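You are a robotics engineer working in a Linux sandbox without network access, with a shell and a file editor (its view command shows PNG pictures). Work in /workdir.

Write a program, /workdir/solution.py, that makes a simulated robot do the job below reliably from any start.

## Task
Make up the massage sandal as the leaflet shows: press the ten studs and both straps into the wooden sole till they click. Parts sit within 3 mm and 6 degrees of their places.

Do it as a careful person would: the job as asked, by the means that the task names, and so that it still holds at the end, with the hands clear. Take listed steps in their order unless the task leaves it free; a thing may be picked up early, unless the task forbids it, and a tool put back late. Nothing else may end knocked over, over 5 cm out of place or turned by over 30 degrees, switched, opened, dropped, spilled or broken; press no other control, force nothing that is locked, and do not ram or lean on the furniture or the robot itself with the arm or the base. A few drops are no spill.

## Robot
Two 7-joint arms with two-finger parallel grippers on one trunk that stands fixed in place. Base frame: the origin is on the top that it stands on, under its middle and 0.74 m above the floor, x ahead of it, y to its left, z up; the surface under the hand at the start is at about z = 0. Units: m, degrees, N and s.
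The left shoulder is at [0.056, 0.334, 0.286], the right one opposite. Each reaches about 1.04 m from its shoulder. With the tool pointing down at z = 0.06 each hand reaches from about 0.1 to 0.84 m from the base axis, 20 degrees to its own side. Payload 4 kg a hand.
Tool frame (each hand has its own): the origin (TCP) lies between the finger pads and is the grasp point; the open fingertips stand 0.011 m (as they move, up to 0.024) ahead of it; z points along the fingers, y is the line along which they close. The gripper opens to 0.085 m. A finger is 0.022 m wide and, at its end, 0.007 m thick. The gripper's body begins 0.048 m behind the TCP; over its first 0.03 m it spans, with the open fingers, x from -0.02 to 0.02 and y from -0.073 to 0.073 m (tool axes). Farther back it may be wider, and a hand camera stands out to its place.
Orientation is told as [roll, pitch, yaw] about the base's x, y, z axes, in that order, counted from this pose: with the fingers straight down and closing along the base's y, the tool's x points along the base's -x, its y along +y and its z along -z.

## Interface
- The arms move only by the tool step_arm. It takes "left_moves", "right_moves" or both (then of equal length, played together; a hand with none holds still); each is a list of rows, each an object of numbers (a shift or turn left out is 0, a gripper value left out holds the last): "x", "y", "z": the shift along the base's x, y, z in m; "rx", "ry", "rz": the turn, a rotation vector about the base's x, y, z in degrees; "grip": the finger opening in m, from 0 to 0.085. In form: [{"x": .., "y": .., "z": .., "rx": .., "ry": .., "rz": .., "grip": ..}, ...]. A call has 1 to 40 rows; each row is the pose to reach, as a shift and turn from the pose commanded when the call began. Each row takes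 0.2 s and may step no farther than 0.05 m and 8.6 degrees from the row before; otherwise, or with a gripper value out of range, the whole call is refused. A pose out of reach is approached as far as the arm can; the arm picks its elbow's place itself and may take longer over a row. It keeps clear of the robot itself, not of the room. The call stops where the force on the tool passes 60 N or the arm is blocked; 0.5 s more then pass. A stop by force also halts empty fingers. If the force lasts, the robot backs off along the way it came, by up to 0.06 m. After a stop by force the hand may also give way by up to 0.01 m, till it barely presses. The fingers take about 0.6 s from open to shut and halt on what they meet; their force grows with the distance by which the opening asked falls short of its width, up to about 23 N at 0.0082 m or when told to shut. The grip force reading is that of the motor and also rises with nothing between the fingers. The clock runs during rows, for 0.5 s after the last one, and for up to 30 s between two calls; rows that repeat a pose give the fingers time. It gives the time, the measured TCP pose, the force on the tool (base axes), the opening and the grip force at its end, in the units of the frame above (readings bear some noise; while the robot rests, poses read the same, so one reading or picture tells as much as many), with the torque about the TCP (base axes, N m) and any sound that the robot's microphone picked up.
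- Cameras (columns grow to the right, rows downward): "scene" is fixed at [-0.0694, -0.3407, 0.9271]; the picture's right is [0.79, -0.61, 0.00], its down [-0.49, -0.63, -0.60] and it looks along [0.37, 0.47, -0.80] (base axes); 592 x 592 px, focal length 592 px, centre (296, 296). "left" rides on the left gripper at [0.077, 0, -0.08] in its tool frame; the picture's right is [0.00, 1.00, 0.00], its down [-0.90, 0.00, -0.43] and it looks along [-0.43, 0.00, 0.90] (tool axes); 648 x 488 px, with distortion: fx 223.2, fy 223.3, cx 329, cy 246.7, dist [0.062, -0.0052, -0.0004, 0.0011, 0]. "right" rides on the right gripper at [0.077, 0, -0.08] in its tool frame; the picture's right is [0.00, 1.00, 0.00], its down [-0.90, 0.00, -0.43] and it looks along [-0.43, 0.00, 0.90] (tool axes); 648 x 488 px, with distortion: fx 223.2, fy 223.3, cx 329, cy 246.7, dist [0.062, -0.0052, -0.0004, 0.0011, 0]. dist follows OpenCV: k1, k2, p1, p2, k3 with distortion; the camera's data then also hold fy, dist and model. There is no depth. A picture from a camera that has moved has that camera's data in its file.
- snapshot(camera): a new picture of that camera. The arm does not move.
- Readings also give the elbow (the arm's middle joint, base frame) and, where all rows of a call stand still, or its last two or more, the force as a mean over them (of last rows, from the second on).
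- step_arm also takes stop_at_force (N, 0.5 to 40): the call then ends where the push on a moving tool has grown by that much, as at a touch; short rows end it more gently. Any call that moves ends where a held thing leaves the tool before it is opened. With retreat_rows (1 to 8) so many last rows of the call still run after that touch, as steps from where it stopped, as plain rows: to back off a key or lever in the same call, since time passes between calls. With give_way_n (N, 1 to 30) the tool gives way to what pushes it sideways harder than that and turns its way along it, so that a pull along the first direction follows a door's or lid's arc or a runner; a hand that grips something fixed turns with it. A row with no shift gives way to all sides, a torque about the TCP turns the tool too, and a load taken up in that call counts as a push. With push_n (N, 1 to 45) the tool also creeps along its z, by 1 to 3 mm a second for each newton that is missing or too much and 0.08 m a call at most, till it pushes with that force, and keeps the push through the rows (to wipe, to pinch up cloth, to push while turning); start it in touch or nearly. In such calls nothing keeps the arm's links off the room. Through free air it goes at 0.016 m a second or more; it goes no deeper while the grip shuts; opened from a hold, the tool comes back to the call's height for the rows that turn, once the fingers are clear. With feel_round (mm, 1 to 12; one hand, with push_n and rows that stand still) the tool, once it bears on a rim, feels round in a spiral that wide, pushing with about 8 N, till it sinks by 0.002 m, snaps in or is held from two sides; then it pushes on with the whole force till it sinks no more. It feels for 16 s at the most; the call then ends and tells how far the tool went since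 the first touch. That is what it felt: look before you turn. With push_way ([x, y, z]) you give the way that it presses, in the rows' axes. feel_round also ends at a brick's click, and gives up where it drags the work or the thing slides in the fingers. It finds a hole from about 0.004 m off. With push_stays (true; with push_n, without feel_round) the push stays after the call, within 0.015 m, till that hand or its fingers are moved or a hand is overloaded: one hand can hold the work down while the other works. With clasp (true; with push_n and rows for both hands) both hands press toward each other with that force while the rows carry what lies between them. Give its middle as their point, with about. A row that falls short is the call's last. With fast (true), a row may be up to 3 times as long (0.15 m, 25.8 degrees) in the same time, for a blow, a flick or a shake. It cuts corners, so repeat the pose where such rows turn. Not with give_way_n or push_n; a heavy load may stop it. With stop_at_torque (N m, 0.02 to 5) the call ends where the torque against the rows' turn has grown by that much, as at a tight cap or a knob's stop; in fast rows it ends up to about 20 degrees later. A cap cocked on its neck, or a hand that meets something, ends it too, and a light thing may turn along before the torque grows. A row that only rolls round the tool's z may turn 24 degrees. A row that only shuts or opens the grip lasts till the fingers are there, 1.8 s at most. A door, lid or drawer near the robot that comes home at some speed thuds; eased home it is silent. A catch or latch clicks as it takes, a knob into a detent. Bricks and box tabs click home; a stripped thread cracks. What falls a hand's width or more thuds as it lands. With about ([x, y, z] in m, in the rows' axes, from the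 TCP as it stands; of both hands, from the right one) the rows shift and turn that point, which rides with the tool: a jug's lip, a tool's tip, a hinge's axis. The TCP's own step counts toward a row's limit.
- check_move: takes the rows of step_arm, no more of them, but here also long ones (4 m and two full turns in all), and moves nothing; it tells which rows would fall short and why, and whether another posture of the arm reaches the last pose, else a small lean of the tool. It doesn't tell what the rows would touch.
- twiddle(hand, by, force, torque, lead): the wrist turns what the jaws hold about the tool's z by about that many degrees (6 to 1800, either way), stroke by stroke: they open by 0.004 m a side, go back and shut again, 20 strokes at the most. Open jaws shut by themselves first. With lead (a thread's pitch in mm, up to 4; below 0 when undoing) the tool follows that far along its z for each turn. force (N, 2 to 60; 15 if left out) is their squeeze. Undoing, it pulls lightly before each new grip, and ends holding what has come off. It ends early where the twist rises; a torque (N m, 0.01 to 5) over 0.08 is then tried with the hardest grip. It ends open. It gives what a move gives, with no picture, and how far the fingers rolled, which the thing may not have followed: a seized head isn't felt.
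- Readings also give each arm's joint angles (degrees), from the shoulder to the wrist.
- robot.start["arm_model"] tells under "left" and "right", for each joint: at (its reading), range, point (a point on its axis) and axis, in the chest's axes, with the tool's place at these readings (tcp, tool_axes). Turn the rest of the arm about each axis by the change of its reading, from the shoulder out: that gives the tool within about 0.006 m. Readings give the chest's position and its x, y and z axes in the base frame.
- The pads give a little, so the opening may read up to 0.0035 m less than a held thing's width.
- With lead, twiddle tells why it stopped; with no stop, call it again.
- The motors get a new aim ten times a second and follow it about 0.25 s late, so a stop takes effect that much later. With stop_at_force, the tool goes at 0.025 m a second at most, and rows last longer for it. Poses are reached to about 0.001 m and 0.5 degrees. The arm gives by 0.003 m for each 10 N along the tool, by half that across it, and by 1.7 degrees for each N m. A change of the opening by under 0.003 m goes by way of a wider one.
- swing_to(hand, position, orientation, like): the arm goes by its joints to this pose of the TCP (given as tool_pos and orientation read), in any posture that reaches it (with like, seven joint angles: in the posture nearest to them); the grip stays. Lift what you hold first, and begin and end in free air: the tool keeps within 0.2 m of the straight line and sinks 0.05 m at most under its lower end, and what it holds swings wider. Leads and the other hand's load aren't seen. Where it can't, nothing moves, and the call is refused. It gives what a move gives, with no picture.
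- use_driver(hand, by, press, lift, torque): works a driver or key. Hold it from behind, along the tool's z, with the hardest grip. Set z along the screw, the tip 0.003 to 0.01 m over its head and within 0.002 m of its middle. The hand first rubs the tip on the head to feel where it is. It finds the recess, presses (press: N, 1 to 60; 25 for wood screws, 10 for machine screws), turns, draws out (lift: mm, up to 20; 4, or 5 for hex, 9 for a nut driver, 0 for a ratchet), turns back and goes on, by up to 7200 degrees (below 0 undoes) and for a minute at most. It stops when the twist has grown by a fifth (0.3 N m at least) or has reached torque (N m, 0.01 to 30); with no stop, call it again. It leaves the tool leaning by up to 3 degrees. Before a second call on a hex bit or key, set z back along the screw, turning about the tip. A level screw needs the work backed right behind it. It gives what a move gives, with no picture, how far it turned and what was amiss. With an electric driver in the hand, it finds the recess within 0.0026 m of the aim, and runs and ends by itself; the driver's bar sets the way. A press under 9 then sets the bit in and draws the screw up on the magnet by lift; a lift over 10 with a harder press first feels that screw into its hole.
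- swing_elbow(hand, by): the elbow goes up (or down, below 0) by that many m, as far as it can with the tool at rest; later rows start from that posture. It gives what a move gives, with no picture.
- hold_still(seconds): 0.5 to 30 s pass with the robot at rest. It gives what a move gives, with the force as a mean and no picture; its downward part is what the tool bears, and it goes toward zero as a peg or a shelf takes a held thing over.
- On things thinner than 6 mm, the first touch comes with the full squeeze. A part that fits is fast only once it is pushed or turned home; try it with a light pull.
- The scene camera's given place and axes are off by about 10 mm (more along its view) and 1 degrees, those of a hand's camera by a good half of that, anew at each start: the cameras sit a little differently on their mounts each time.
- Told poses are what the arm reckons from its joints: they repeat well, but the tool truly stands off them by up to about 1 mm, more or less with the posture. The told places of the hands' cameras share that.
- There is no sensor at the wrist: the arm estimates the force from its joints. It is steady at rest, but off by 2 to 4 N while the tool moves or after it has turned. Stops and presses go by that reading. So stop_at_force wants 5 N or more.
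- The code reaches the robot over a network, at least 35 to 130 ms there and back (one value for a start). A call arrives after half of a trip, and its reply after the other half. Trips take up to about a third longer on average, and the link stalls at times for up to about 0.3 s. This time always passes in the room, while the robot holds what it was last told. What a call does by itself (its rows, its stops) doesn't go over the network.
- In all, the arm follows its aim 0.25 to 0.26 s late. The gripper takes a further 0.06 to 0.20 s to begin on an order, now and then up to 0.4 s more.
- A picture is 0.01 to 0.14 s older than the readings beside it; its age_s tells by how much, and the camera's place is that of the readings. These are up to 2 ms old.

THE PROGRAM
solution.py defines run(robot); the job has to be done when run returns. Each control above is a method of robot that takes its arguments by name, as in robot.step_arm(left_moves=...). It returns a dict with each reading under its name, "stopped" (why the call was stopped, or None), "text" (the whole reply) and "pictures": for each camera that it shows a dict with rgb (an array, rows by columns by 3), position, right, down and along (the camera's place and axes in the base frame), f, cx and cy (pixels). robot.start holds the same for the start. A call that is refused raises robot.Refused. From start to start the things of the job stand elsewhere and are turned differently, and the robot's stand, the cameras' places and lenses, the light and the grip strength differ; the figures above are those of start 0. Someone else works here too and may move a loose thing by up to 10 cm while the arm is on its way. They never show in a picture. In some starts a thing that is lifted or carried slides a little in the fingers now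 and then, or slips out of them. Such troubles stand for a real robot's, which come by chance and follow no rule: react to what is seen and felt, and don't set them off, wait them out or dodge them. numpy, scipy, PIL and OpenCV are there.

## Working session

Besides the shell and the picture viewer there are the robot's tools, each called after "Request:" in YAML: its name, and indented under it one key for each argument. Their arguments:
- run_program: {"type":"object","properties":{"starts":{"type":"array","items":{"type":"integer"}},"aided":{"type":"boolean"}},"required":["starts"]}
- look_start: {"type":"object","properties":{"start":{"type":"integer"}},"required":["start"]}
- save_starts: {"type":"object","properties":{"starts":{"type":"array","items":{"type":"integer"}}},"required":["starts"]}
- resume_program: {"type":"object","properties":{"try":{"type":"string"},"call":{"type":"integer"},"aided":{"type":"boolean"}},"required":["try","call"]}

Start 0 reads:
clock: 0.0
left_tool_pos: [0.4544, 0.2986, 0.2703]
left_orientation: [0.0, 0.0, 0.1]
left_force: [0.0, 0.0, 0.0]
left_torque: [0.0, 0.0, 0.0]
left_finger_gap: 0.0853
left_grip_force: 0.2
left_joint angles: [-43.5, 32.5, -75.7, 95.7, 32.3, 77.5, 142.6]
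left_elbow: [0.213, 0.4899, 0.6442]
right_tool_pos: [0.4504, -0.0922, 0.2771]
right_orientation: [0.0, 0.0, 0.0]
right_force: [0.0, 0.0, 0.0]
right_torque: [0.0, 0.0, 0.0]
right_finger_gap: 0.0853
right_grip_force: 0.1
right_joint angles: [11.7, 24.7, -29.5, 84.1, 12.3, 74.4, 137.7]
right_elbow: [0.2308, -0.301, 0.6689]
chest position: [-0.0001, -0.0002, 0.2857]
chest axes: [[1.0, 0.0004, 0.0], [-0.0004, 1.0, 0.0], [0.0, 0.0, 1.0]]
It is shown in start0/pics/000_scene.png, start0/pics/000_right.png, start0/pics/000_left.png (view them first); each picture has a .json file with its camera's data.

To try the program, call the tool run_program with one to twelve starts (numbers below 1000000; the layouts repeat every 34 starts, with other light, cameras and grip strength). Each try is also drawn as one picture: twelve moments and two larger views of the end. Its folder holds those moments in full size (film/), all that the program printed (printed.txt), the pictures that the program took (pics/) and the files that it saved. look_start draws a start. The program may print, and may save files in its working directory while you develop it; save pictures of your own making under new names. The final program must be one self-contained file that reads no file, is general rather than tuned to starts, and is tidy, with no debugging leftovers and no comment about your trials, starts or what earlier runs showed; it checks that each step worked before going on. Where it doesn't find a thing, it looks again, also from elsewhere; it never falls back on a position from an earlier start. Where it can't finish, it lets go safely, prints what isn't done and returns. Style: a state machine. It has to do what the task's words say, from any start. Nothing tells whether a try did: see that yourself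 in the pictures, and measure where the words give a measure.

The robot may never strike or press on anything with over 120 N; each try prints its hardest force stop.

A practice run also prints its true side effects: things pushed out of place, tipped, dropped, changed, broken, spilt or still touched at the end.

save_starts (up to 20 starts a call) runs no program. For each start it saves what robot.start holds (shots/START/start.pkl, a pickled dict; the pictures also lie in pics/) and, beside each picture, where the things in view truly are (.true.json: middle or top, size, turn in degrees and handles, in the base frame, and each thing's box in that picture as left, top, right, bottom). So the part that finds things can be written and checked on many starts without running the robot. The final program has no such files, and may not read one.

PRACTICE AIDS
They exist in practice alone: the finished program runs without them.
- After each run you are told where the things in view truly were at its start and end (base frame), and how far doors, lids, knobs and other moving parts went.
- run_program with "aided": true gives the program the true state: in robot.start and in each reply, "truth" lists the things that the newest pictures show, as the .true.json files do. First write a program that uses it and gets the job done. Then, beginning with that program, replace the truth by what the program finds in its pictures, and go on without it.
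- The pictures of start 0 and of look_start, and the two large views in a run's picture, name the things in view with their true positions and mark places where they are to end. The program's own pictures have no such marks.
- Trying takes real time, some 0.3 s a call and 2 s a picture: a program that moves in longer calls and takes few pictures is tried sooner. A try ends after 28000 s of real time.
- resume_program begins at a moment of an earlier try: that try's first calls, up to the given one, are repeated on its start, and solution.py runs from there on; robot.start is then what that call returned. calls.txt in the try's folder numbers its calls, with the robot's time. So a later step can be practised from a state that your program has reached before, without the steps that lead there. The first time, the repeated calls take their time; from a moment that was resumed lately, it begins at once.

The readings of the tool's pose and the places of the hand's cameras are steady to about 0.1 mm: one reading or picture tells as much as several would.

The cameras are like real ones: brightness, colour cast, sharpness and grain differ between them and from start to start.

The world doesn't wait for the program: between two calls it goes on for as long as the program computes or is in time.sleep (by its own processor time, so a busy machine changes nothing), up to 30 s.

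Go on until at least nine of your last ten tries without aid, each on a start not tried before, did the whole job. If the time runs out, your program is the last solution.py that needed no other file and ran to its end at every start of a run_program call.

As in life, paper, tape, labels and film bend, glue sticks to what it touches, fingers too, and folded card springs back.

```bash
cd /workdir; ls -laR . | head -50; for f in start0/pics/*.json; do echo $f; cat $f; echo; done; nproc; python3 -c "import cv2, scipy, numpy; print(cv2.__version__, scipy.__version__, numpy.__version__)"
```

```text
.:
total 16
drwxr-xr-x  4 agent agent 4096 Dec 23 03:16 .
drwxr-xr-x 22 root  root  4096 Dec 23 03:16 ..
drwxr-xr-x  2 agent agent 4096 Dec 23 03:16 pics
drwxr-xr-x  3 agent agent 4096 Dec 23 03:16 start0

./pics:
total 8
drwxr-xr-x 2 agent agent 4096 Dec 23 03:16 .
drwxr-xr-x 4 agent agent 4096 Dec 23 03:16 ..

./start0:
total 12
drwxr-xr-x 3 agent agent 4096 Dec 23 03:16 .
drwxr-xr-x 4 agent agent 4096 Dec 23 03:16 ..
drwxr-xr-x 2 agent agent 4096 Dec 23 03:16 pics

./start0/pics:
total 1368
drwxr-xr-x 2 agent agent   4096 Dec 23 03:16 .
drwxr-xr-x 3 agent agent   4096 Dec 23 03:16 ..
-rw-r--r-- 1 agent agent    273 Jan  1  1970 000_left.json
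-rw-r--r-- 1 agent agent 417671 Jan  1  1970 000_left.png
-rw-r--r-- 1 agent agent    273 Jan  1  1970 000_right.json
-rw-r--r-- 1 agent agent 450424 Jan  1  1970 000_right.png
-rw-r--r-- 1 agent agent    198 Jan  1  1970 000_scene.json
-rw-r--r-- 1 agent agent 511008 Jan  1  1970 000_scene.png
start0/pics/000_left.json
{"position": [0.3777, 0.2983, 0.3501], "right": [-0.0028, 1.0, 0.0016], "down": [0.9021, 0.0018, 0.4316], "along": [0.4316, 0.0026, -0.9021], "f": 223.2, "cx": 329.0, "cy": 246.7, "fy": 223.3, "dist": [0.062, -0.0052, -0.0004, 0.0011, 0], "model": "radial", "age_s": 0.075}
start0/pics/000_right.json
{"position": [0.3734, -0.0918, 0.3574], "right": [-0.0004, 1.0, 0.0015], "down": [0.9023, -0.0003, 0.431], "along": [0.431, 0.0015, -0.9023], "f": 223.2, "cx": 329.0, "cy": 246.7, "fy": 223.3, "dist": [0.062, -0.0052, -0.0004, 0.0011, 0], "model": "radial", "age_s": 0.071}
start0/pics/000_scene.json
{"position": [-0.0694, -0.3407, 0.9271], "right": [0.7885, -0.615, 0.0], "down": [-0.4937, -0.633, -0.5963], "along": [0.3667, 0.4701, -0.8028], "f": 592.5, "cx": 296.0, "cy": 296.0, "age_s": 0.095}
2
4.12.0 1.16.1 2.3.5
```

View /workdir/start0/pics/000_scene.png

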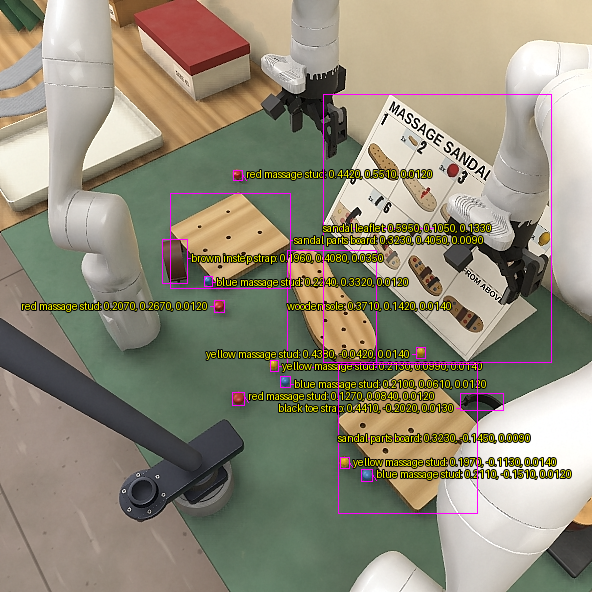

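View /workdir/start0/pics/000_right.png

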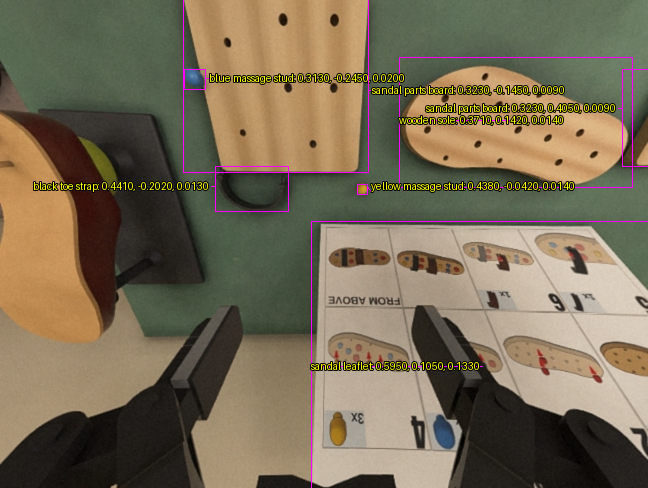

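View /workdir/start0/pics/000_left.png

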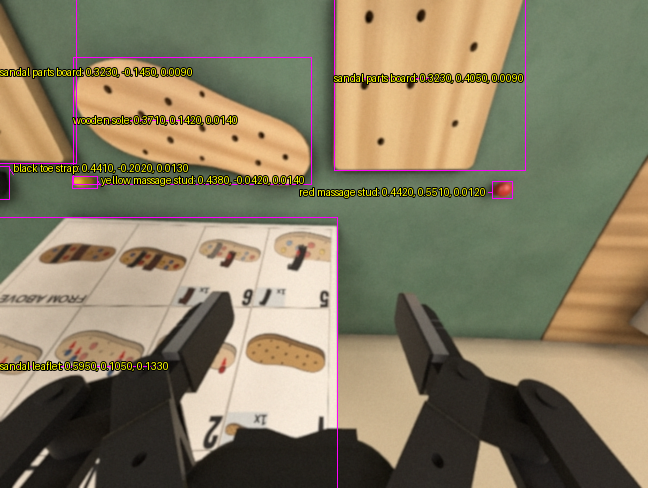

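Request:
save_starts:
  starts: [0,1,2,3,4,5,6,7,8,9,10,11,12,13,14,15,16,17,18,19]

```text
shots/0: start.pkl, pics/000_scene.true.json, pics/000_right.true.json, pics/000_left.true.json
shots/1: start.pkl, pics/000_scene.true.json, pics/000_right.true.json, pics/000_left.true.json
shots/2: start.pkl, pics/000_scene.true.json, pics/000_right.true.json, pics/000_left.true.json
shots/3: start.pkl, pics/000_scene.true.json, pics/000_right.true.json, pics/000_left.true.json
shots/4: start.pkl, pics/000_scene.true.json, pics/000_right.true.json, pics/000_left.true.json
shots/5: start.pkl, pics/000_scene.true.json, pics/000_right.true.json, pics/000_left.true.json
shots/6: start.pkl, pics/000_scene.true.json, pics/000_right.true.json, pics/000_left.true.json
shots/7: start.pkl, pics/000_scene.true.json, pics/000_right.true.json, pics/000_left.true.json
shots/8: start.pkl, pics/000_scene.true.json, pics/000_right.true.json, pics/000_left.true.json
shots/9: start.pkl, pics/000_scene.true.json, pics/000_right.true.json, pics/000_left.true.json
shots/10: start.pkl, pics/000_scene.true.json, pics/000_right.true.json, pics/000_left.true.json
shots/11: start.pkl, pics/000_scene.true.json, pics/000_right.true.json, pics/000_left.true.json
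shots/12: start.pkl, pics/000_scene.true.json, pics/000_right.true.json, pics/000_left.true.json
shots/13: start.pkl, pics/000_scene.true.json, pics/000_right.true.json, pics/000_left.true.json
shots/14: start.pkl, pics/000_scene.true.json, pics/000_right.true.json, pics/000_left.true.json
shots/15: start.pkl, pics/000_scene.true.json, pics/000_right.true.json, pics/000_left.true.json
shots/16: start.pkl, pics/000_scene.true.json, pics/000_right.true.json, pics/000_left.true.json
shots/17: start.pkl, pics/000_scene.true.json, pics/000_right.true.json, pics/000_left.true.json
shots/18: start.pkl, pics/000_scene.true.json, pics/000_right.true.json, pics/000_left.true.json
shots/19: start.pkl, pics/000_scene.true.json, pics/000_right.true.json, pics/000_left.true.json
```

```bash
cd /workdir; ls -R shots/0; for f in shots/0/pics/*.true.json; do echo $f; cat $f; echo; done; python3 -c "
import pickle
s=pickle.load(open('shots/0/start.pkl','rb'))
for k,v in s.items():
    if k=='pictures':
        for c,p in v.items(): print(c,{a:(b if a!='rgb' else b.shape) for a,b in p.items()})
    else: print(k,':',v)
"
```

```text
shots/0:
pics
start.pkl

shots/0/pics:
000_left.json
000_left.png
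000_left.true.json
000_right.json
000_right.png
000_right.true.json
000_scene.json
000_scene.png
000_scene.true.json
shots/0/pics/000_left.true.json
{"time_s": 0.0, "things": [{"name": "wooden sole", "centre": [0.371, 0.142, 0.014], "size": [0.277, 0.105, 0.028], "yaw": -105.0, "tilt": 0, "foot_top_z": [0.0, 0.028], "box": [73, 57, 311, 184]}, {"name": "red massage stud", "centre": [0.127, 0.084, 0.012], "size": [0.02, 0.02, 0.024], "yaw": -23.0, "tilt": 0, "foot_top_z": [0.0, 0.024]}, {"name": "blue massage stud", "centre": [0.21, 0.061, 0.012], "size": [0.016, 0.016, 0.025], "yaw": 50.0, "tilt": 0, "foot_top_z": [0.0, 0.025]}, {"name": "blue massage stud", "centre": [0.211, -0.151, 0.012], "size": [0.016, 0.016, 0.025], "yaw": 89.0, "tilt": 0, "foot_top_z": [0.0, 0.025]}, {"name": "yellow massage stud", "centre": [0.213, 0.099, 0.014], "size": [0.014, 0.014, 0.028], "yaw": 4.0, "tilt": 0, "foot_top_z": [0.0, 0.028]}, {"name": "yellow massage stud", "centre": [0.197, -0.113, 0.014], "size": [0.014, 0.014, 0.028], "yaw": 87.0, "tilt": 0, "foot_top_z": [0.0, 0.028]}, {"name": "red massage stud", "centre": [0.442, 0.551, 0.012], "size": [0.02, 0.02, 0.024], "yaw": 124.0, "tilt": 0, "foot_top_z": [0.0, 0.024], "box": [492, 181, 512, 198]}, {"name": "red massage stud", "centre": [0.207, 0.267, 0.012], "size": [0.02, 0.02, 0.024], "yaw": 117.0, "tilt": 0, "foot_top_z": [0.0, 0.024]}, {"name": "blue massage stud", "centre": [0.313, -0.245, 0.02], "size": [0.016, 0.016, 0.025], "yaw": -169.0, "tilt": 6, "foot_top_z": [0.007, 0.033]}, {"name": "yellow massage stud", "centre": [0.438, -0.042, 0.014], "size": [0.014, 0.014, 0.028], "yaw": 0.0, "tilt": 0, "foot_top_z": [0.0, 0.028], "box": [72, 176, 97, 188]}, {"name": "blue massage stud", "centre": [0.224, 0.332, 0.012], "size": [0.016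, 0.016, 0.025], "yaw": -5.0, "tilt": 0, "foot_top_z": [0.0, 0.025]}, {"name": "brown instep strap", "centre": [0.196, 0.408, 0.035], "size": [0.036, 0.081, 0.07], "yaw": 155.0, "tilt": 0, "foot_top_z": [0.0, 0.07]}, {"name": "black toe strap", "centre": [0.441, -0.202, 0.013], "size": [0.026, 0.095, 0.055], "yaw": 178.0, "tilt": 90, "foot_top_z": [0.0, 0.026], "box": [-10, 166, 9, 199]}, {"name": "sandal leaflet", "centre": [0.595, 0.105, 0.133], "size": [0.42, 0.193, 0.265], "yaw": -91.0, "tilt": 0, "foot_top_z": [0.0, 0.265], "box": [-21, 217, 337, 510]}, {"name": "sandal parts board", "centre": [0.323, -0.145, 0.009], "size": [0.19, 0.18, 0.018], "yaw": -90.0, "tilt": 0, "foot_top_z": [0.0, 0.018], "box": [-21, -18, 76, 163]}, {"name": "sandal parts board", "centre": [0.323, 0.405, 0.009], "size": [0.19, 0.18, 0.018], "yaw": -90.0, "tilt": 0, "foot_top_z": [0.0, 0.018], "box": [334, -8, 525, 170]}]}
shots/0/pics/000_right.true.json
{"time_s": 0.0, "things": [{"name": "wooden sole", "centre": [0.371, 0.142, 0.014], "size": [0.277, 0.105, 0.028], "yaw": -105.0, "tilt": 0, "foot_top_z": [0.0, 0.028], "box": [399, 57, 632, 187]}, {"name": "red massage stud", "centre": [0.127, 0.084, 0.012], "size": [0.02, 0.02, 0.024], "yaw": -23.0, "tilt": 0, "foot_top_z": [0.0, 0.024]}, {"name": "blue massage stud", "centre": [0.21, 0.061, 0.012], "size": [0.016, 0.016, 0.025], "yaw": 50.0, "tilt": 0, "foot_top_z": [0.0, 0.025]}, {"name": "blue massage stud", "centre": [0.211, -0.151, 0.012], "size": [0.016, 0.016, 0.025], "yaw": 89.0, "tilt": 0, "foot_top_z": [0.0, 0.025]}, {"name": "yellow massage stud", "centre": [0.213, 0.099, 0.014], "size": [0.014, 0.014, 0.028], "yaw": 4.0, "tilt": 0, "foot_top_z": [0.0, 0.028]}, {"name": "yellow massage stud", "centre": [0.197, -0.113, 0.014],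 "size": [0.014, 0.014, 0.028], "yaw": 87.0, "tilt": 0, "foot_top_z": [0.0, 0.028]}, {"name": "red massage stud", "centre": [0.442, 0.551, 0.012], "size": [0.02, 0.02, 0.024], "yaw": 124.0, "tilt": 0, "foot_top_z": [0.0, 0.024]}, {"name": "red massage stud", "centre": [0.207, 0.267, 0.012], "size": [0.02, 0.02, 0.024], "yaw": 117.0, "tilt": 0, "foot_top_z": [0.0, 0.024]}, {"name": "blue massage stud", "centre": [0.313, -0.245, 0.02], "size": [0.016, 0.016, 0.025], "yaw": -169.0, "tilt": 6, "foot_top_z": [0.007, 0.033], "box": [184, 69, 205, 89]}, {"name": "yellow massage stud", "centre": [0.438, -0.042, 0.014], "size": [0.014, 0.014, 0.028], "yaw": 0.0, "tilt": 0, "foot_top_z": [0.0, 0.028], "box": [357, 184, 367, 194]}, {"name": "blue massage stud", "centre": [0.224, 0.332, 0.012], "size": [0.016, 0.016, 0.025], "yaw": -5.0, "tilt": 0, "foot_top_z": [0.0, 0.025]}, {"name": "brown instep strap", "centre": [0.196, 0.408, 0.035], "size": [0.036, 0.081, 0.07], "yaw": 155.0, "tilt": 0, "foot_top_z": [0.0, 0.07]}, {"name": "black toe strap", "centre": [0.441, -0.202, 0.013], "size": [0.026, 0.095, 0.055], "yaw": 178.0, "tilt": 90, "foot_top_z": [0.0, 0.026], "box": [215, 166, 288, 211]}, {"name": "sandal leaflet", "centre": [0.595, 0.105, 0.133], "size": [0.42, 0.193, 0.265], "yaw": -91.0, "tilt": 0, "foot_top_z": [0.0, 0.265], "box": [311, 221, 682, 512]}, {"name": "sandal parts board", "centre": [0.323, -0.145, 0.009], "size": [0.19, 0.18, 0.018], "yaw": -90.0, "tilt": 0, "foot_top_z": [0.0, 0.018], "box": [183, -4, 368, 172]}, {"name": "sandal parts board", "centre": [0.323, 0.405, 0.009], "size": [0.19, 0.18, 0.018], "yaw": -90.0, "tilt": 0, "foot_top_z": [0.0, 0.018], "box": [622, 69, 676, 166]}]}
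shots/0/pics/000_scene.true.json
{"time_s": 0.0, "things": [{"name": "wooden sole", "centre": [0.371, 0.142, 0.014], "size": [0.277, 0.105, 0.028], "yaw": -105.0, "tilt": 0, "foot_top_z": [0.0, 0.028], "box": [287, 250, 376, 367]}, {"name": "red massage stud", "centre": [0.127, 0.084, 0.012], "size": [0.02, 0.02, 0.024], "yaw": -23.0, "tilt": 0, "foot_top_z": [0.0, 0.024], "box": [232, 392, 244, 405]}, {"name": "blue massage stud", "centre": [0.21, 0.061, 0.012], "size": [0.016, 0.016, 0.025], "yaw": 50.0, "tilt": 0, "foot_top_z": [0.0, 0.025], "box": [280, 376, 290, 387]}, {"name": "blue massage stud", "centre": [0.211, -0.151, 0.012], "size": [0.016, 0.016, 0.025], "yaw": 89.0, "tilt": 0, "foot_top_z": [0.0, 0.025], "box": [361, 469, 372, 481]}, {"name": "yellow massage stud", "centre": [0.213, 0.099, 0.014], "size": [0.014, 0.014, 0.028], "yaw": 4.0, "tilt": 0, "foot_top_z": [0.0, 0.028], "box": [270, 360, 278, 371]}, {"name": "yellow massage stud", "centre": [0.197, -0.113, 0.014], "size": [0.014, 0.014, 0.028], "yaw": 87.0, "tilt": 0, "foot_top_z": [0.0, 0.028], "box": [340, 457, 349, 468]}, {"name": "red massage stud", "centre": [0.442, 0.551, 0.012], "size": [0.02, 0.02, 0.024], "yaw": 124.0, "tilt": 0, "foot_top_z": [0.0, 0.024], "box": [233, 170, 242, 180]}, {"name": "red massage stud", "centre": [0.207, 0.267, 0.012], "size": [0.02, 0.02, 0.024], "yaw": 117.0, "tilt": 0, "foot_top_z": [0.0, 0.024], "box": [214, 300, 224, 312]}, {"name": "blue massage stud", "centre": [0.313, -0.245, 0.02], "size": [0.016, 0.016, 0.025], "yaw": -169.0, "tilt": 6, "foot_top_z": [0.007, 0.033]}, {"name": "yellow massage stud", "centre": [0.438, -0.042, 0.014], "size": [0.014, 0.014, 0.028], "yaw": 0.0, "tilt": 0, "foot_top_z": [0.0, 0.028], "box": [416, 347, 425, 358]}, {"name": "blue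 massage stud", "centre": [0.224, 0.332, 0.012], "size": [0.016, 0.016, 0.025], "yaw": -5.0, "tilt": 0, "foot_top_z": [0.0, 0.025], "box": [204, 276, 212, 286]}, {"name": "brown instep strap", "centre": [0.196, 0.408, 0.035], "size": [0.036, 0.081, 0.07], "yaw": 155.0, "tilt": 0, "foot_top_z": [0.0, 0.07], "box": [162, 239, 187, 283]}, {"name": "black toe strap", "centre": [0.441, -0.202, 0.013], "size": [0.026, 0.095, 0.055], "yaw": 178.0, "tilt": 90, "foot_top_z": [0.0, 0.026], "box": [460, 393, 503, 410]}, {"name": "sandal leaflet", "centre": [0.595, 0.105, 0.133], "size": [0.42, 0.193, 0.265], "yaw": -91.0, "tilt": 0, "foot_top_z": [0.0, 0.265], "box": [323, 94, 551, 362]}, {"name": "sandal parts board", "centre": [0.323, -0.145, 0.009], "size": [0.19, 0.18, 0.018], "yaw": -90.0, "tilt": 0, "foot_top_z": [0.0, 0.018], "box": [338, 364, 477, 513]}, {"name": "sandal parts board", "centre": [0.323, 0.405, 0.009], "size": [0.19, 0.18, 0.018], "yaw": -90.0, "tilt": 0, "foot_top_z": [0.0, 0.018], "box": [170, 193, 290, 288]}]}
stopped : None
text : clock: 0.0
left_tool_pos: [0.4544, 0.2986, 0.2703]
left_orientation: [0.0, 0.0, 0.1]
left_force: [0.0, 0.0, 0.0]
left_torque: [0.0, 0.0, 0.0]
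left_finger_gap: 0.0853
left_grip_force: 0.2
left_joint angles: [-43.5, 32.5, -75.7, 95.7, 32.3, 77.5, 142.6]
left_elbow: [0.213, 0.4899, 0.6442]
right_tool_pos: [0.4504, -0.0922, 0.2771]
right_orientation: [0.0, 0.0, 0.0]
right_force: [0.0, 0.0, 0.0]
right_torque: [0.0, 0.0, 0.0]
right_finger_gap: 0.0853
right_grip_force: 0.1
right_joint angles: [11.7, 24.7, -29.5, 84.1, 12.3, 74.4, 137.7]
right_elbow: [0.2308, -0.301, 0.6689]
chest position: [-0.0001, -0.0002, 0.2857]
chest axes: [[1.0, 0.0004, 0.0], [-0.0004, 1.0, 0.0], [0.0, 0.0, 1.0]]
clock : 0.0
left_tool_pos : [0.4544, 0.2986, 0.2703]
left_orientation : [0.0, 0.0, 0.1]
left_force : [0.0, 0.0, 0.0]
left_torque : [0.0, 0.0, 0.0]
left_finger_gap : 0.0853
left_grip_force : 0.2
left_joint angles : [-43.5, 32.5, -75.7, 95.7, 32.3, 77.5, 142.6]
left_elbow : [0.213, 0.4899, 0.6442]
right_tool_pos : [0.4504, -0.0922, 0.2771]
right_orientation : [0.0, 0.0, 0.0]
right_force : [0.0, 0.0, 0.0]
right_torque : [0.0, 0.0, 0.0]
right_finger_gap : 0.0853
right_grip_force : 0.1
right_joint angles : [11.7, 24.7, -29.5, 84.1, 12.3, 74.4, 137.7]
right_elbow : [0.2308, -0.301, 0.6689]
chest position : [-0.0001, -0.0002, 0.2857]
chest axes : [[1.0, 0.0004, 0.0], [-0.0004, 1.0, 0.0], [0.0, 0.0, 1.0]]
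scene {'position': array([-0.0694, -0.3407,  0.9271]), 'right': array([ 0.7885, -0.615 ,  0.    ]), 'down': array([-0.4937, -0.633 , -0.5963]), 'along': array([ 0.3667,  0.4701, -0.8028]), 'f': 592.5, 'cx': 296.0, 'cy': 296.0, 'age_s': 0.095, 'rgb': (592, 592, 3)}
right {'position': array([ 0.3734, -0.0918,  0.3574]), 'right': array([-4.0e-04,  1.0e+00,  1.5e-03]), 'down': array([ 9.023e-01, -3.000e-04,  4.310e-01]), 'along': array([ 0.431 ,  0.0015, -0.9023]), 'f': 223.2, 'cx': 329.0, 'cy': 246.7, 'fy': 223.3, 'dist': array([ 0.062 , -0.0052, -0.0004,  0.0011,  0.    ]), 'model': 'radial', 'age_s': 0.071, 'rgb': (488, 648, 3)}
left {'position': array([0.3777, 0.2983, 0.3501]), 'right': array([-0.0028,  1.    ,  0.0016]), 'down': array([0.9021, 0.0018, 0.4316]), 'along': array([ 0.4316,  0.0026, -0.9021]), 'f': 223.2, 'cx': 329.0, 'cy': 246.7, 'fy': 223.3, 'dist': array([ 0.062 , -0.0052, -0.0004,  0.0011,  0.    ]), 'model': 'radial', 'age_s': 0.075, 'rgb': (488, 648, 3)}
arm_model : {'left': {'at': [-43.55, 32.49, -75.65, 95.65, 32.25, 77.54, 142.57], 'range': [[-175.0, 175.0], [-126.0, 126.0], [-175.0, 175.0], [2.0, 145.0], [-175.0, 175.0], [-117.0, 117.0], [-175.0, 175.0]], 'point': [[0.06, 0.33, -0.1283], [0.0563, 0.3339, 0.0], [0.1338, 0.4164, 0.1775], [0.213, 0.4895, 0.3583], [0.3722, 0.3614, 0.3166], [0.4544, 0.2985, 0.2938], [0.4544, 0.2985, 0.1264]], 'axis': [[0.0, 0.0, -1.0], [-0.6889, 0.7248, 0.0], [0.3894, 0.3701, 0.8435], [0.4216, 0.7426, -0.5204], [0.7766, -0.5919, -0.2155], [0.6063, 0.7952, 0.0008], [0.0007, 0.0005, -1.0]], 'slides': [False, False, False, False, False, False, False], 'tcp': [0.4545, 0.2986, -0.0157], 'tool_axes': [[-1.0, -0.0019, -0.0007], [-0.0019, 1.0, 0.0005], [0.0007, 0.0005, -1.0]]}, 'right': {'at': [11.67, 24.68, -29.53, 84.1, 12.33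, 74.45, 137.74], 'range': [[-175.0, 175.0], [-126.0, 126.0], [-175.0, 175.0], [2.0, 145.0], [-175.0, 175.0], [-117.0, 117.0], [-175.0, 175.0]], 'point': [[0.06, -0.33, -0.1283], [0.0611, -0.3353, 0.0], [0.1484, -0.3237, 0.1912], [0.2305, -0.3011, 0.3837], [0.3752, -0.1613, 0.3291], [0.4506, -0.0925, 0.3008], [0.4505, -0.0924, 0.1333]], 'axis': [[0.0, 0.0, 1.0], [-0.2022, 0.9793, 0.0], [-0.4088, -0.0844, -0.9087], [-0.6145, 0.7616, 0.2057], [-0.7131, -0.6478, 0.268], [-0.6724, 0.7402, 0.0], [-0.0002, -0.0001, 1.0]], 'slides': [False, False, False, False, False, False, False], 'tcp': [0.4506, -0.0923, -0.0087], 'tool_axes': [[-1.0, 0.0001, -0.0002], [0.0001, 1.0, 0.0001], [0.0002, 0.0001, -1.0]]}}
```

Request:
save_starts:
  starts: [20,21,22,23,24,25,26,27,28,29,30,31,32,33]

```text
shots/20: start.pkl, pics/000_scene.true.json, pics/000_right.true.json, pics/000_left.true.json
shots/21: start.pkl, pics/000_scene.true.json, pics/000_right.true.json, pics/000_left.true.json
shots/22: start.pkl, pics/000_scene.true.json, pics/000_right.true.json, pics/000_left.true.json
shots/23: start.pkl, pics/000_scene.true.json, pics/000_right.true.json, pics/000_left.true.json
shots/24: start.pkl, pics/000_scene.true.json, pics/000_right.true.json, pics/000_left.true.json
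shots/25: start.pkl, pics/000_scene.true.json, pics/000_right.true.json, pics/000_left.true.json
shots/26: start.pkl, pics/000_scene.true.json, pics/000_right.true.json, pics/000_left.true.json
shots/27: start.pkl, pics/000_scene.true.json, pics/000_right.true.json, pics/000_left.true.json
shots/28: start.pkl, pics/000_scene.true.json, pics/000_right.true.json, pics/000_left.true.json
shots/29: start.pkl, pics/000_scene.true.json, pics/000_right.true.json, pics/000_left.true.json
shots/30: start.pkl, pics/000_scene.true.json, pics/000_right.true.json, pics/000_left.true.json
shots/31: start.pkl, pics/000_scene.true.json, pics/000_right.true.json, pics/000_left.true.json
shots/32: start.pkl, pics/000_scene.true.json, pics/000_right.true.json, pics/000_left.true.json
shots/33: start.pkl, pics/000_scene.true.json, pics/000_right.true.json, pics/000_left.true.json
```

```bash
cd /workdir; mkdir -p dev v; cat > dev/mont.py <<'E'
import sys, cv2, numpy as np
def mont(ims, cols, out=None, scale=1, labels=None):
    ims=[cv2.imread(i) if isinstance(i,str) else i for i in ims]
    if scale!=1: ims=[cv2.resize(i,None,fx=scale,fy=scale,interpolation=cv2.INTER_CUBIC if scale>1 else cv2.INTER_AREA) for i in ims]
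    h=max(i.shape[0] for i in ims); w=max(i.shape[1] for i in ims)
    rows=(len(ims)+cols-1)//cols
    M=np.zeros((rows*h,cols*w,3),np.uint8)
    for k,i in enumerate(ims):
        if i.ndim==2: i=cv2.cvtColor(i,cv2.COLOR_GRAY2BGR)
        r,c=divmod(k,cols); M[r*h:r*h+i.shape[0],c*w:c*w+i.shape[1]]=i
        if labels is not None: cv2.putText(M,str(labels[k]),(c*w+3,r*h+14),0,0.5,(0,255,255),1)
    if out: cv2.imwrite(out,M)
    return M
E
python3 - <<'E'
import sys; sys.path.insert(0,'dev')
from mont import *
for j in range(3):
    ks=list(range(j*12,min(34,j*12+12)))
    mont([f'shots/{k}/pics/000_scene.png' for k in ks],4,f'v/sc{j}.png',scale=0.85,labels=ks)
import json
for k in range(34):
    t=json.load(open(f'shots/{k}/pics/000_scene.true.json'))['things']
    print(k, len(t))
    for o in t:
        if 'stud' in o['name'] and o['tilt']==0 and abs(o['foot_top_z'][0])<0.001 and k>3: continue
        if k>10: continue
        print('   ',o['name'],o['centre'],o['size'],o['yaw'],o['tilt'],o['foot_top_z'])
E
```

```text
0 16
    wooden sole [0.371, 0.142, 0.014] [0.277, 0.105, 0.028] -105.0 0 [0.0, 0.028]
    red massage stud [0.127, 0.084, 0.012] [0.02, 0.02, 0.024] -23.0 0 [0.0, 0.024]
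    blue massage stud [0.21, 0.061, 0.012] [0.016, 0.016, 0.025] 50.0 0 [0.0, 0.025]
    blue massage stud [0.211, -0.151, 0.012] [0.016, 0.016, 0.025] 89.0 0 [0.0, 0.025]
    yellow massage stud [0.213, 0.099, 0.014] [0.014, 0.014, 0.028] 4.0 0 [0.0, 0.028]
    yellow massage stud [0.197, -0.113, 0.014] [0.014, 0.014, 0.028] 87.0 0 [0.0, 0.028]
    red massage stud [0.442, 0.551, 0.012] [0.02, 0.02, 0.024] 124.0 0 [0.0, 0.024]
    red massage stud [0.207, 0.267, 0.012] [0.02, 0.02, 0.024] 117.0 0 [0.0, 0.024]
    blue massage stud [0.313, -0.245, 0.02] [0.016, 0.016, 0.025] -169.0 6 [0.007, 0.033]
    yellow massage stud [0.438, -0.042, 0.014] [0.014, 0.014, 0.028] 0.0 0 [0.0, 0.028]
    blue massage stud [0.224, 0.332, 0.012] [0.016, 0.016, 0.025] -5.0 0 [0.0, 0.025]
    brown instep strap [0.196, 0.408, 0.035] [0.036, 0.081, 0.07] 155.0 0 [0.0, 0.07]
    black toe strap [0.441, -0.202, 0.013] [0.026, 0.095, 0.055] 178.0 90 [0.0, 0.026]
    sandal leaflet [0.595, 0.105, 0.133] [0.42, 0.193, 0.265] -91.0 0 [0.0, 0.265]
    sandal parts board [0.323, -0.145, 0.009] [0.19, 0.18, 0.018] -90.0 0 [0.0, 0.018]
    sandal parts board [0.323, 0.405, 0.009] [0.19, 0.18, 0.018] -90.0 0 [0.0, 0.018]
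1 16
    wooden sole [0.313, 0.165, 0.014] [0.277, 0.105, 0.028] -91.0 0 [0.0, 0.028]
    red massage stud [0.132, 0.229, 0.012] [0.02, 0.02, 0.024] -142.0 0 [0.0, 0.024]
    blue massage stud [0.195, 0.087, 0.012] [0.016, 0.016, 0.025] 21.0 0 [0.0, 0.025]
    blue massage stud [0.419, -0.061, 0.019] [0.016, 0.016, 0.025] -73.0 11 [0.005, 0.033]
    yellow massage stud [0.2, 0.405, 0.014] [0.014, 0.014, 0.028] 116.0 0 [0.0, 0.028]
    yellow massage stud [0.464, -0.1, 0.014] [0.014, 0.014, 0.028] 23.0 0 [0.0, 0.028]
    red massage stud [0.458, 0.267, 0.012] [0.02, 0.02, 0.024] -90.0 0 [0.0, 0.024]
    red massage stud [0.145, 0.468, 0.012] [0.02, 0.02, 0.024] 27.0 0 [0.0, 0.024]
    blue massage stud [0.396, 0.201, 0.012] [0.016, 0.016, 0.025] 93.0 0 [0.0, 0.025]
    yellow massage stud [0.436, 0.21, 0.014] [0.014, 0.014, 0.028] 58.0 0 [0.0, 0.028]
    blue massage stud [0.421, 0.285, 0.012] [0.016, 0.016, 0.025] 18.0 0 [0.0, 0.025]
    brown instep strap [0.299, 0.627, 0.035] [0.036, 0.081, 0.07] 167.0 0 [0.0, 0.07]
    black toe strap [0.323, -0.153, 0.036] [0.026, 0.095, 0.055] -90.0 0 [0.008, 0.063]
    sandal parts board [0.323, -0.095, 0.009] [0.19, 0.18, 0.018] -90.0 0 [0.0, 0.018]
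    sandal leaflet [0.608, 0.25, 0.133] [0.42, 0.193, 0.265] -87.0 0 [0.0, 0.265]
    sandal parts board [0.323, 0.455, 0.009] [0.19, 0.18, 0.018] -90.0 0 [0.0, 0.018]
2 16
    wooden sole [0.318, 0.188, 0.014] [0.277, 0.105, 0.028] -91.0 0 [0.0, 0.028]
    red massage stud [0.48, -0.188, 0.012] [0.02, 0.02, 0.024] -178.0 0 [0.0, 0.024]
    blue massage stud [0.212, 0.299, 0.012] [0.016, 0.016, 0.025] -53.0 0 [0.0, 0.025]
    blue massage stud [0.432, 0.101, 0.012] [0.016, 0.016, 0.025] -109.0 0 [0.0, 0.025]
    yellow massage stud [0.207, 0.354, 0.014] [0.014, 0.014, 0.028] -155.0 0 [0.0, 0.028]
    yellow massage stud [0.334, -0.202, 0.014] [0.014, 0.014, 0.028] -45.0 0 [0.0, 0.028]
    red massage stud [0.226, 0.135, 0.012] [0.02, 0.02, 0.024] -152.0 0 [0.0, 0.024]
    red massage stud [0.476, 0.417, 0.012] [0.02, 0.02, 0.024] 102.0 0 [0.0, 0.024]
    blue massage stud [0.292, -0.203, 0.012] [0.016, 0.016, 0.025] 83.0 0 [0.0, 0.025]
    yellow massage stud [0.21, 0.054, 0.014] [0.014, 0.014, 0.028] 158.0 0 [0.0, 0.028]
    blue massage stud [0.272, 0.624, 0.012] [0.016, 0.016, 0.025] -88.0 0 [0.0, 0.025]
    black toe strap [0.198, -0.179, 0.028] [0.026, 0.095, 0.055] 167.0 0 [0.0, 0.055]
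    sandal parts board [0.34, -0.079, 0.009] [0.19, 0.18, 0.018] -85.0 0 [0.0, 0.018]
    sandal leaflet [0.604, 0.143, 0.133] [0.42, 0.193, 0.265] -85.0 0 [0.0, 0.265]
    sandal parts board [0.323, 0.455, 0.009] [0.19, 0.18, 0.018] -90.0 0 [0.0, 0.018]
    upturned shoe [0.478, -0.33, 0.08] [0.13, 0.26, 0.159] -90.0 0 [0.0, 0.159]
3 16
    wooden sole [0.268, 0.13, 0.014] [0.277, 0.105, 0.028] -90.0 0 [0.0, 0.028]
    red massage stud [0.379, 0.091, 0.012] [0.02, 0.02, 0.024] 122.0 0 [0.0, 0.024]
    blue massage stud [0.384, 0.151, 0.012] [0.016, 0.016, 0.025] 6.0 0 [0.0, 0.025]
    blue massage stud [0.346, -0.276, 0.012] [0.016, 0.016, 0.025] -26.0 0 [0.0, 0.025]
    yellow massage stud [0.226, 0.524, 0.014] [0.014, 0.014, 0.028] 52.0 0 [0.0, 0.028]
    yellow massage stud [0.308, -0.245, 0.007] [0.014, 0.014, 0.028] 176.0 90 [-0.003, 0.017]
    red massage stud [0.406, 0.423, 0.012] [0.02, 0.02, 0.024] 153.0 0 [0.0, 0.024]
    red massage stud [0.131, 0.092, 0.012] [0.02, 0.02, 0.024] -127.0 0 [0.0, 0.024]
    blue massage stud [0.177, 0.052, 0.012] [0.016, 0.016, 0.025] -99.0 0 [0.0, 0.025]
    yellow massage stud [0.184, -0.268, 0.014] [0.014, 0.014, 0.028] 110.0 0 [0.0, 0.028]
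    blue massage stud [0.362, 0.261, 0.012] [0.016, 0.016, 0.025] 158.0 0 [0.0, 0.025]
    brown instep strap [0.127, 0.197, 0.035] [0.036, 0.081, 0.07] -86.0 0 [0.0, 0.07]
    black toe strap [0.275, -0.186, 0.036] [0.026, 0.095, 0.055] -94.0 0 [0.008, 0.063]
    sandal leaflet [0.521, 0.138, 0.133] [0.42, 0.193, 0.265] -94.0 0 [0.0, 0.265]
    upturned shoe [0.428, -0.38, 0.08] [0.13, 0.26, 0.159] -90.0 0 [0.0, 0.159]
    sandal parts board [0.279, -0.128, 0.009] [0.19, 0.18, 0.018] -94.0 0 [0.0, 0.018]
4 14
    wooden sole [0.279, 0.149, 0.014] [0.277, 0.105, 0.028] -94.0 0 [0.0, 0.028]
    brown instep strap [0.14, 0.361, 0.035] [0.036, 0.081, 0.07] 177.0 0 [0.0, 0.07]
    black toe strap [0.135, -0.236, 0.028] [0.026, 0.095, 0.055] -164.0 0 [0.0, 0.055]
    upturned shoe [0.428, -0.38, 0.08] [0.13, 0.26, 0.159] -90.0 0 [0.0, 0.159]
    sandal parts board [0.273, 0.405, 0.009] [0.19, 0.18, 0.018] -90.0 0 [0.0, 0.018]
    sandal parts board [0.273, -0.145, 0.009] [0.19, 0.18, 0.018] -90.0 0 [0.0, 0.018]
    sandal leaflet [0.551, 0.083, 0.133] [0.42, 0.193, 0.265] -85.0 0 [0.0, 0.265]
5 16
    wooden sole [0.343, 0.174, 0.014] [0.277, 0.105, 0.028] -115.0 0 [0.0, 0.028]
    brown instep strap [0.178, 0.398, 0.035] [0.036, 0.081, 0.07] -36.0 0 [0.0, 0.07]
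    black toe strap [0.461, -0.128, 0.031] [0.026, 0.095, 0.055] 81.0 5 [0.0, 0.063]
    sandal parts board [0.323, -0.095, 0.009] [0.19, 0.18, 0.018] -90.0 0 [0.0, 0.018]
    sandal leaflet [0.593, 0.182, 0.133] [0.42, 0.193, 0.265] -91.0 0 [0.0, 0.265]
    upturned shoe [0.478, -0.33, 0.08] [0.13, 0.26, 0.159] -90.0 0 [0.0, 0.159]
6 16
    wooden sole [0.335, 0.199, 0.014] [0.277, 0.105, 0.028] -93.0 0 [0.0, 0.028]
    brown instep strap [0.384, 0.629, 0.035] [0.036, 0.081, 0.07] -162.0 0 [0.0, 0.07]
    black toe strap [0.398, -0.195, 0.028] [0.026, 0.095, 0.055] -78.0 0 [0.0, 0.055]
    sandal parts board [0.323, -0.095, 0.009] [0.19, 0.18, 0.018] -90.0 0 [0.0, 0.018]
    upturned shoe [0.478, -0.33, 0.08] [0.13, 0.26, 0.159] -90.0 0 [0.0, 0.159]
    sandal leaflet [0.593, 0.247, 0.133] [0.42, 0.193, 0.265] -98.0 0 [0.0, 0.265]
    sandal parts board [0.323, 0.455, 0.009] [0.19, 0.18, 0.018] -90.0 0 [0.0, 0.018]
7 16
    wooden sole [0.363, 0.197, 0.014] [0.277, 0.105, 0.028] -102.0 0 [0.0, 0.028]
    brown instep strap [0.169, 0.381, 0.035] [0.036, 0.081, 0.07] 81.0 0 [0.0, 0.07]
    black toe strap [0.469, -0.167, 0.028] [0.026, 0.095, 0.055] 29.0 0 [0.0, 0.055]
    sandal leaflet [0.601, 0.223, 0.133] [0.42, 0.193, 0.265] -88.0 0 [0.0, 0.265]
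    sandal parts board [0.323, -0.095, 0.009] [0.19, 0.18, 0.018] -90.0 0 [0.0, 0.018]
    sandal parts board [0.323, 0.455, 0.009] [0.19, 0.18, 0.018] -90.0 0 [0.0, 0.018]
8 16
    wooden sole [0.318, 0.18, 0.014] [0.277, 0.105, 0.028] -90.0 0 [0.0, 0.028]
    brown instep strap [0.173, 0.338, 0.035] [0.036, 0.081, 0.07] -54.0 0 [0.0, 0.07]
    black toe strap [0.16, -0.117, 0.028] [0.026, 0.095, 0.055] -153.0 0 [0.0, 0.055]
    sandal parts board [0.324, -0.089, 0.009] [0.19, 0.18, 0.018] -96.0 0 [0.0, 0.018]
    sandal parts board [0.323, 0.455, 0.009] [0.19, 0.18, 0.018] -90.0 0 [0.0, 0.018]
    sandal leaflet [0.597, 0.196, 0.133] [0.42, 0.193, 0.265] -92.0 0 [0.0, 0.265]
9 16
    wooden sole [0.318, 0.18, 0.014] [0.277, 0.105, 0.028] -90.0 0 [0.0, 0.028]
    red massage stud [0.424, 0.407, 0.02] [0.02, 0.02, 0.024] 50.0 1 [0.008, 0.032]
    brown instep strap [0.145, 0.381, 0.035] [0.036, 0.081, 0.07] 178.0 0 [0.0, 0.07]
    black toe strap [0.167, -0.109, 0.028] [0.026, 0.095, 0.055] 131.0 0 [0.0, 0.055]
    sandal parts board [0.333, 0.458, 0.009] [0.19, 0.18, 0.018] -94.0 0 [0.0, 0.018]
    sandal parts board [0.344, -0.077, 0.009] [0.19, 0.18, 0.018] -85.0 0 [0.0, 0.018]
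    sandal leaflet [0.603, 0.219, 0.133] [0.42, 0.193, 0.265] -96.0 0 [0.0, 0.265]
10 16
    wooden sole [0.253, 0.097, 0.014] [0.277, 0.105, 0.028] -5.0 0 [0.0, 0.028]
    brown instep strap [0.216, 0.25, 0.035] [0.036, 0.081, 0.07] -140.0 0 [0.0, 0.07]
    black toe strap [0.176, -0.248, 0.028] [0.026, 0.095, 0.055] -159.0 0 [0.0, 0.055]
    sandal leaflet [0.539, 0.045, 0.133] [0.42, 0.193, 0.265] -94.0 0 [0.0, 0.265]
    sandal parts board [0.273, 0.405, 0.009] [0.19, 0.18, 0.018] -90.0 0 [0.0, 0.018]
    upturned shoe [0.428, -0.38, 0.08] [0.13, 0.26, 0.159] -90.0 0 [0.0, 0.159]
    sandal parts board [0.273, -0.133, 0.009] [0.19, 0.18, 0.018] -91.0 0 [0.0, 0.018]
11 16
12 16
13 16
14 16
15 16
16 16
17 15
18 16
19 16
20 16
21 16
22 16
23 15
24 16
25 16
26 16
27 16
28 16
29 16
30 16
31 16
32 16
33 16
```

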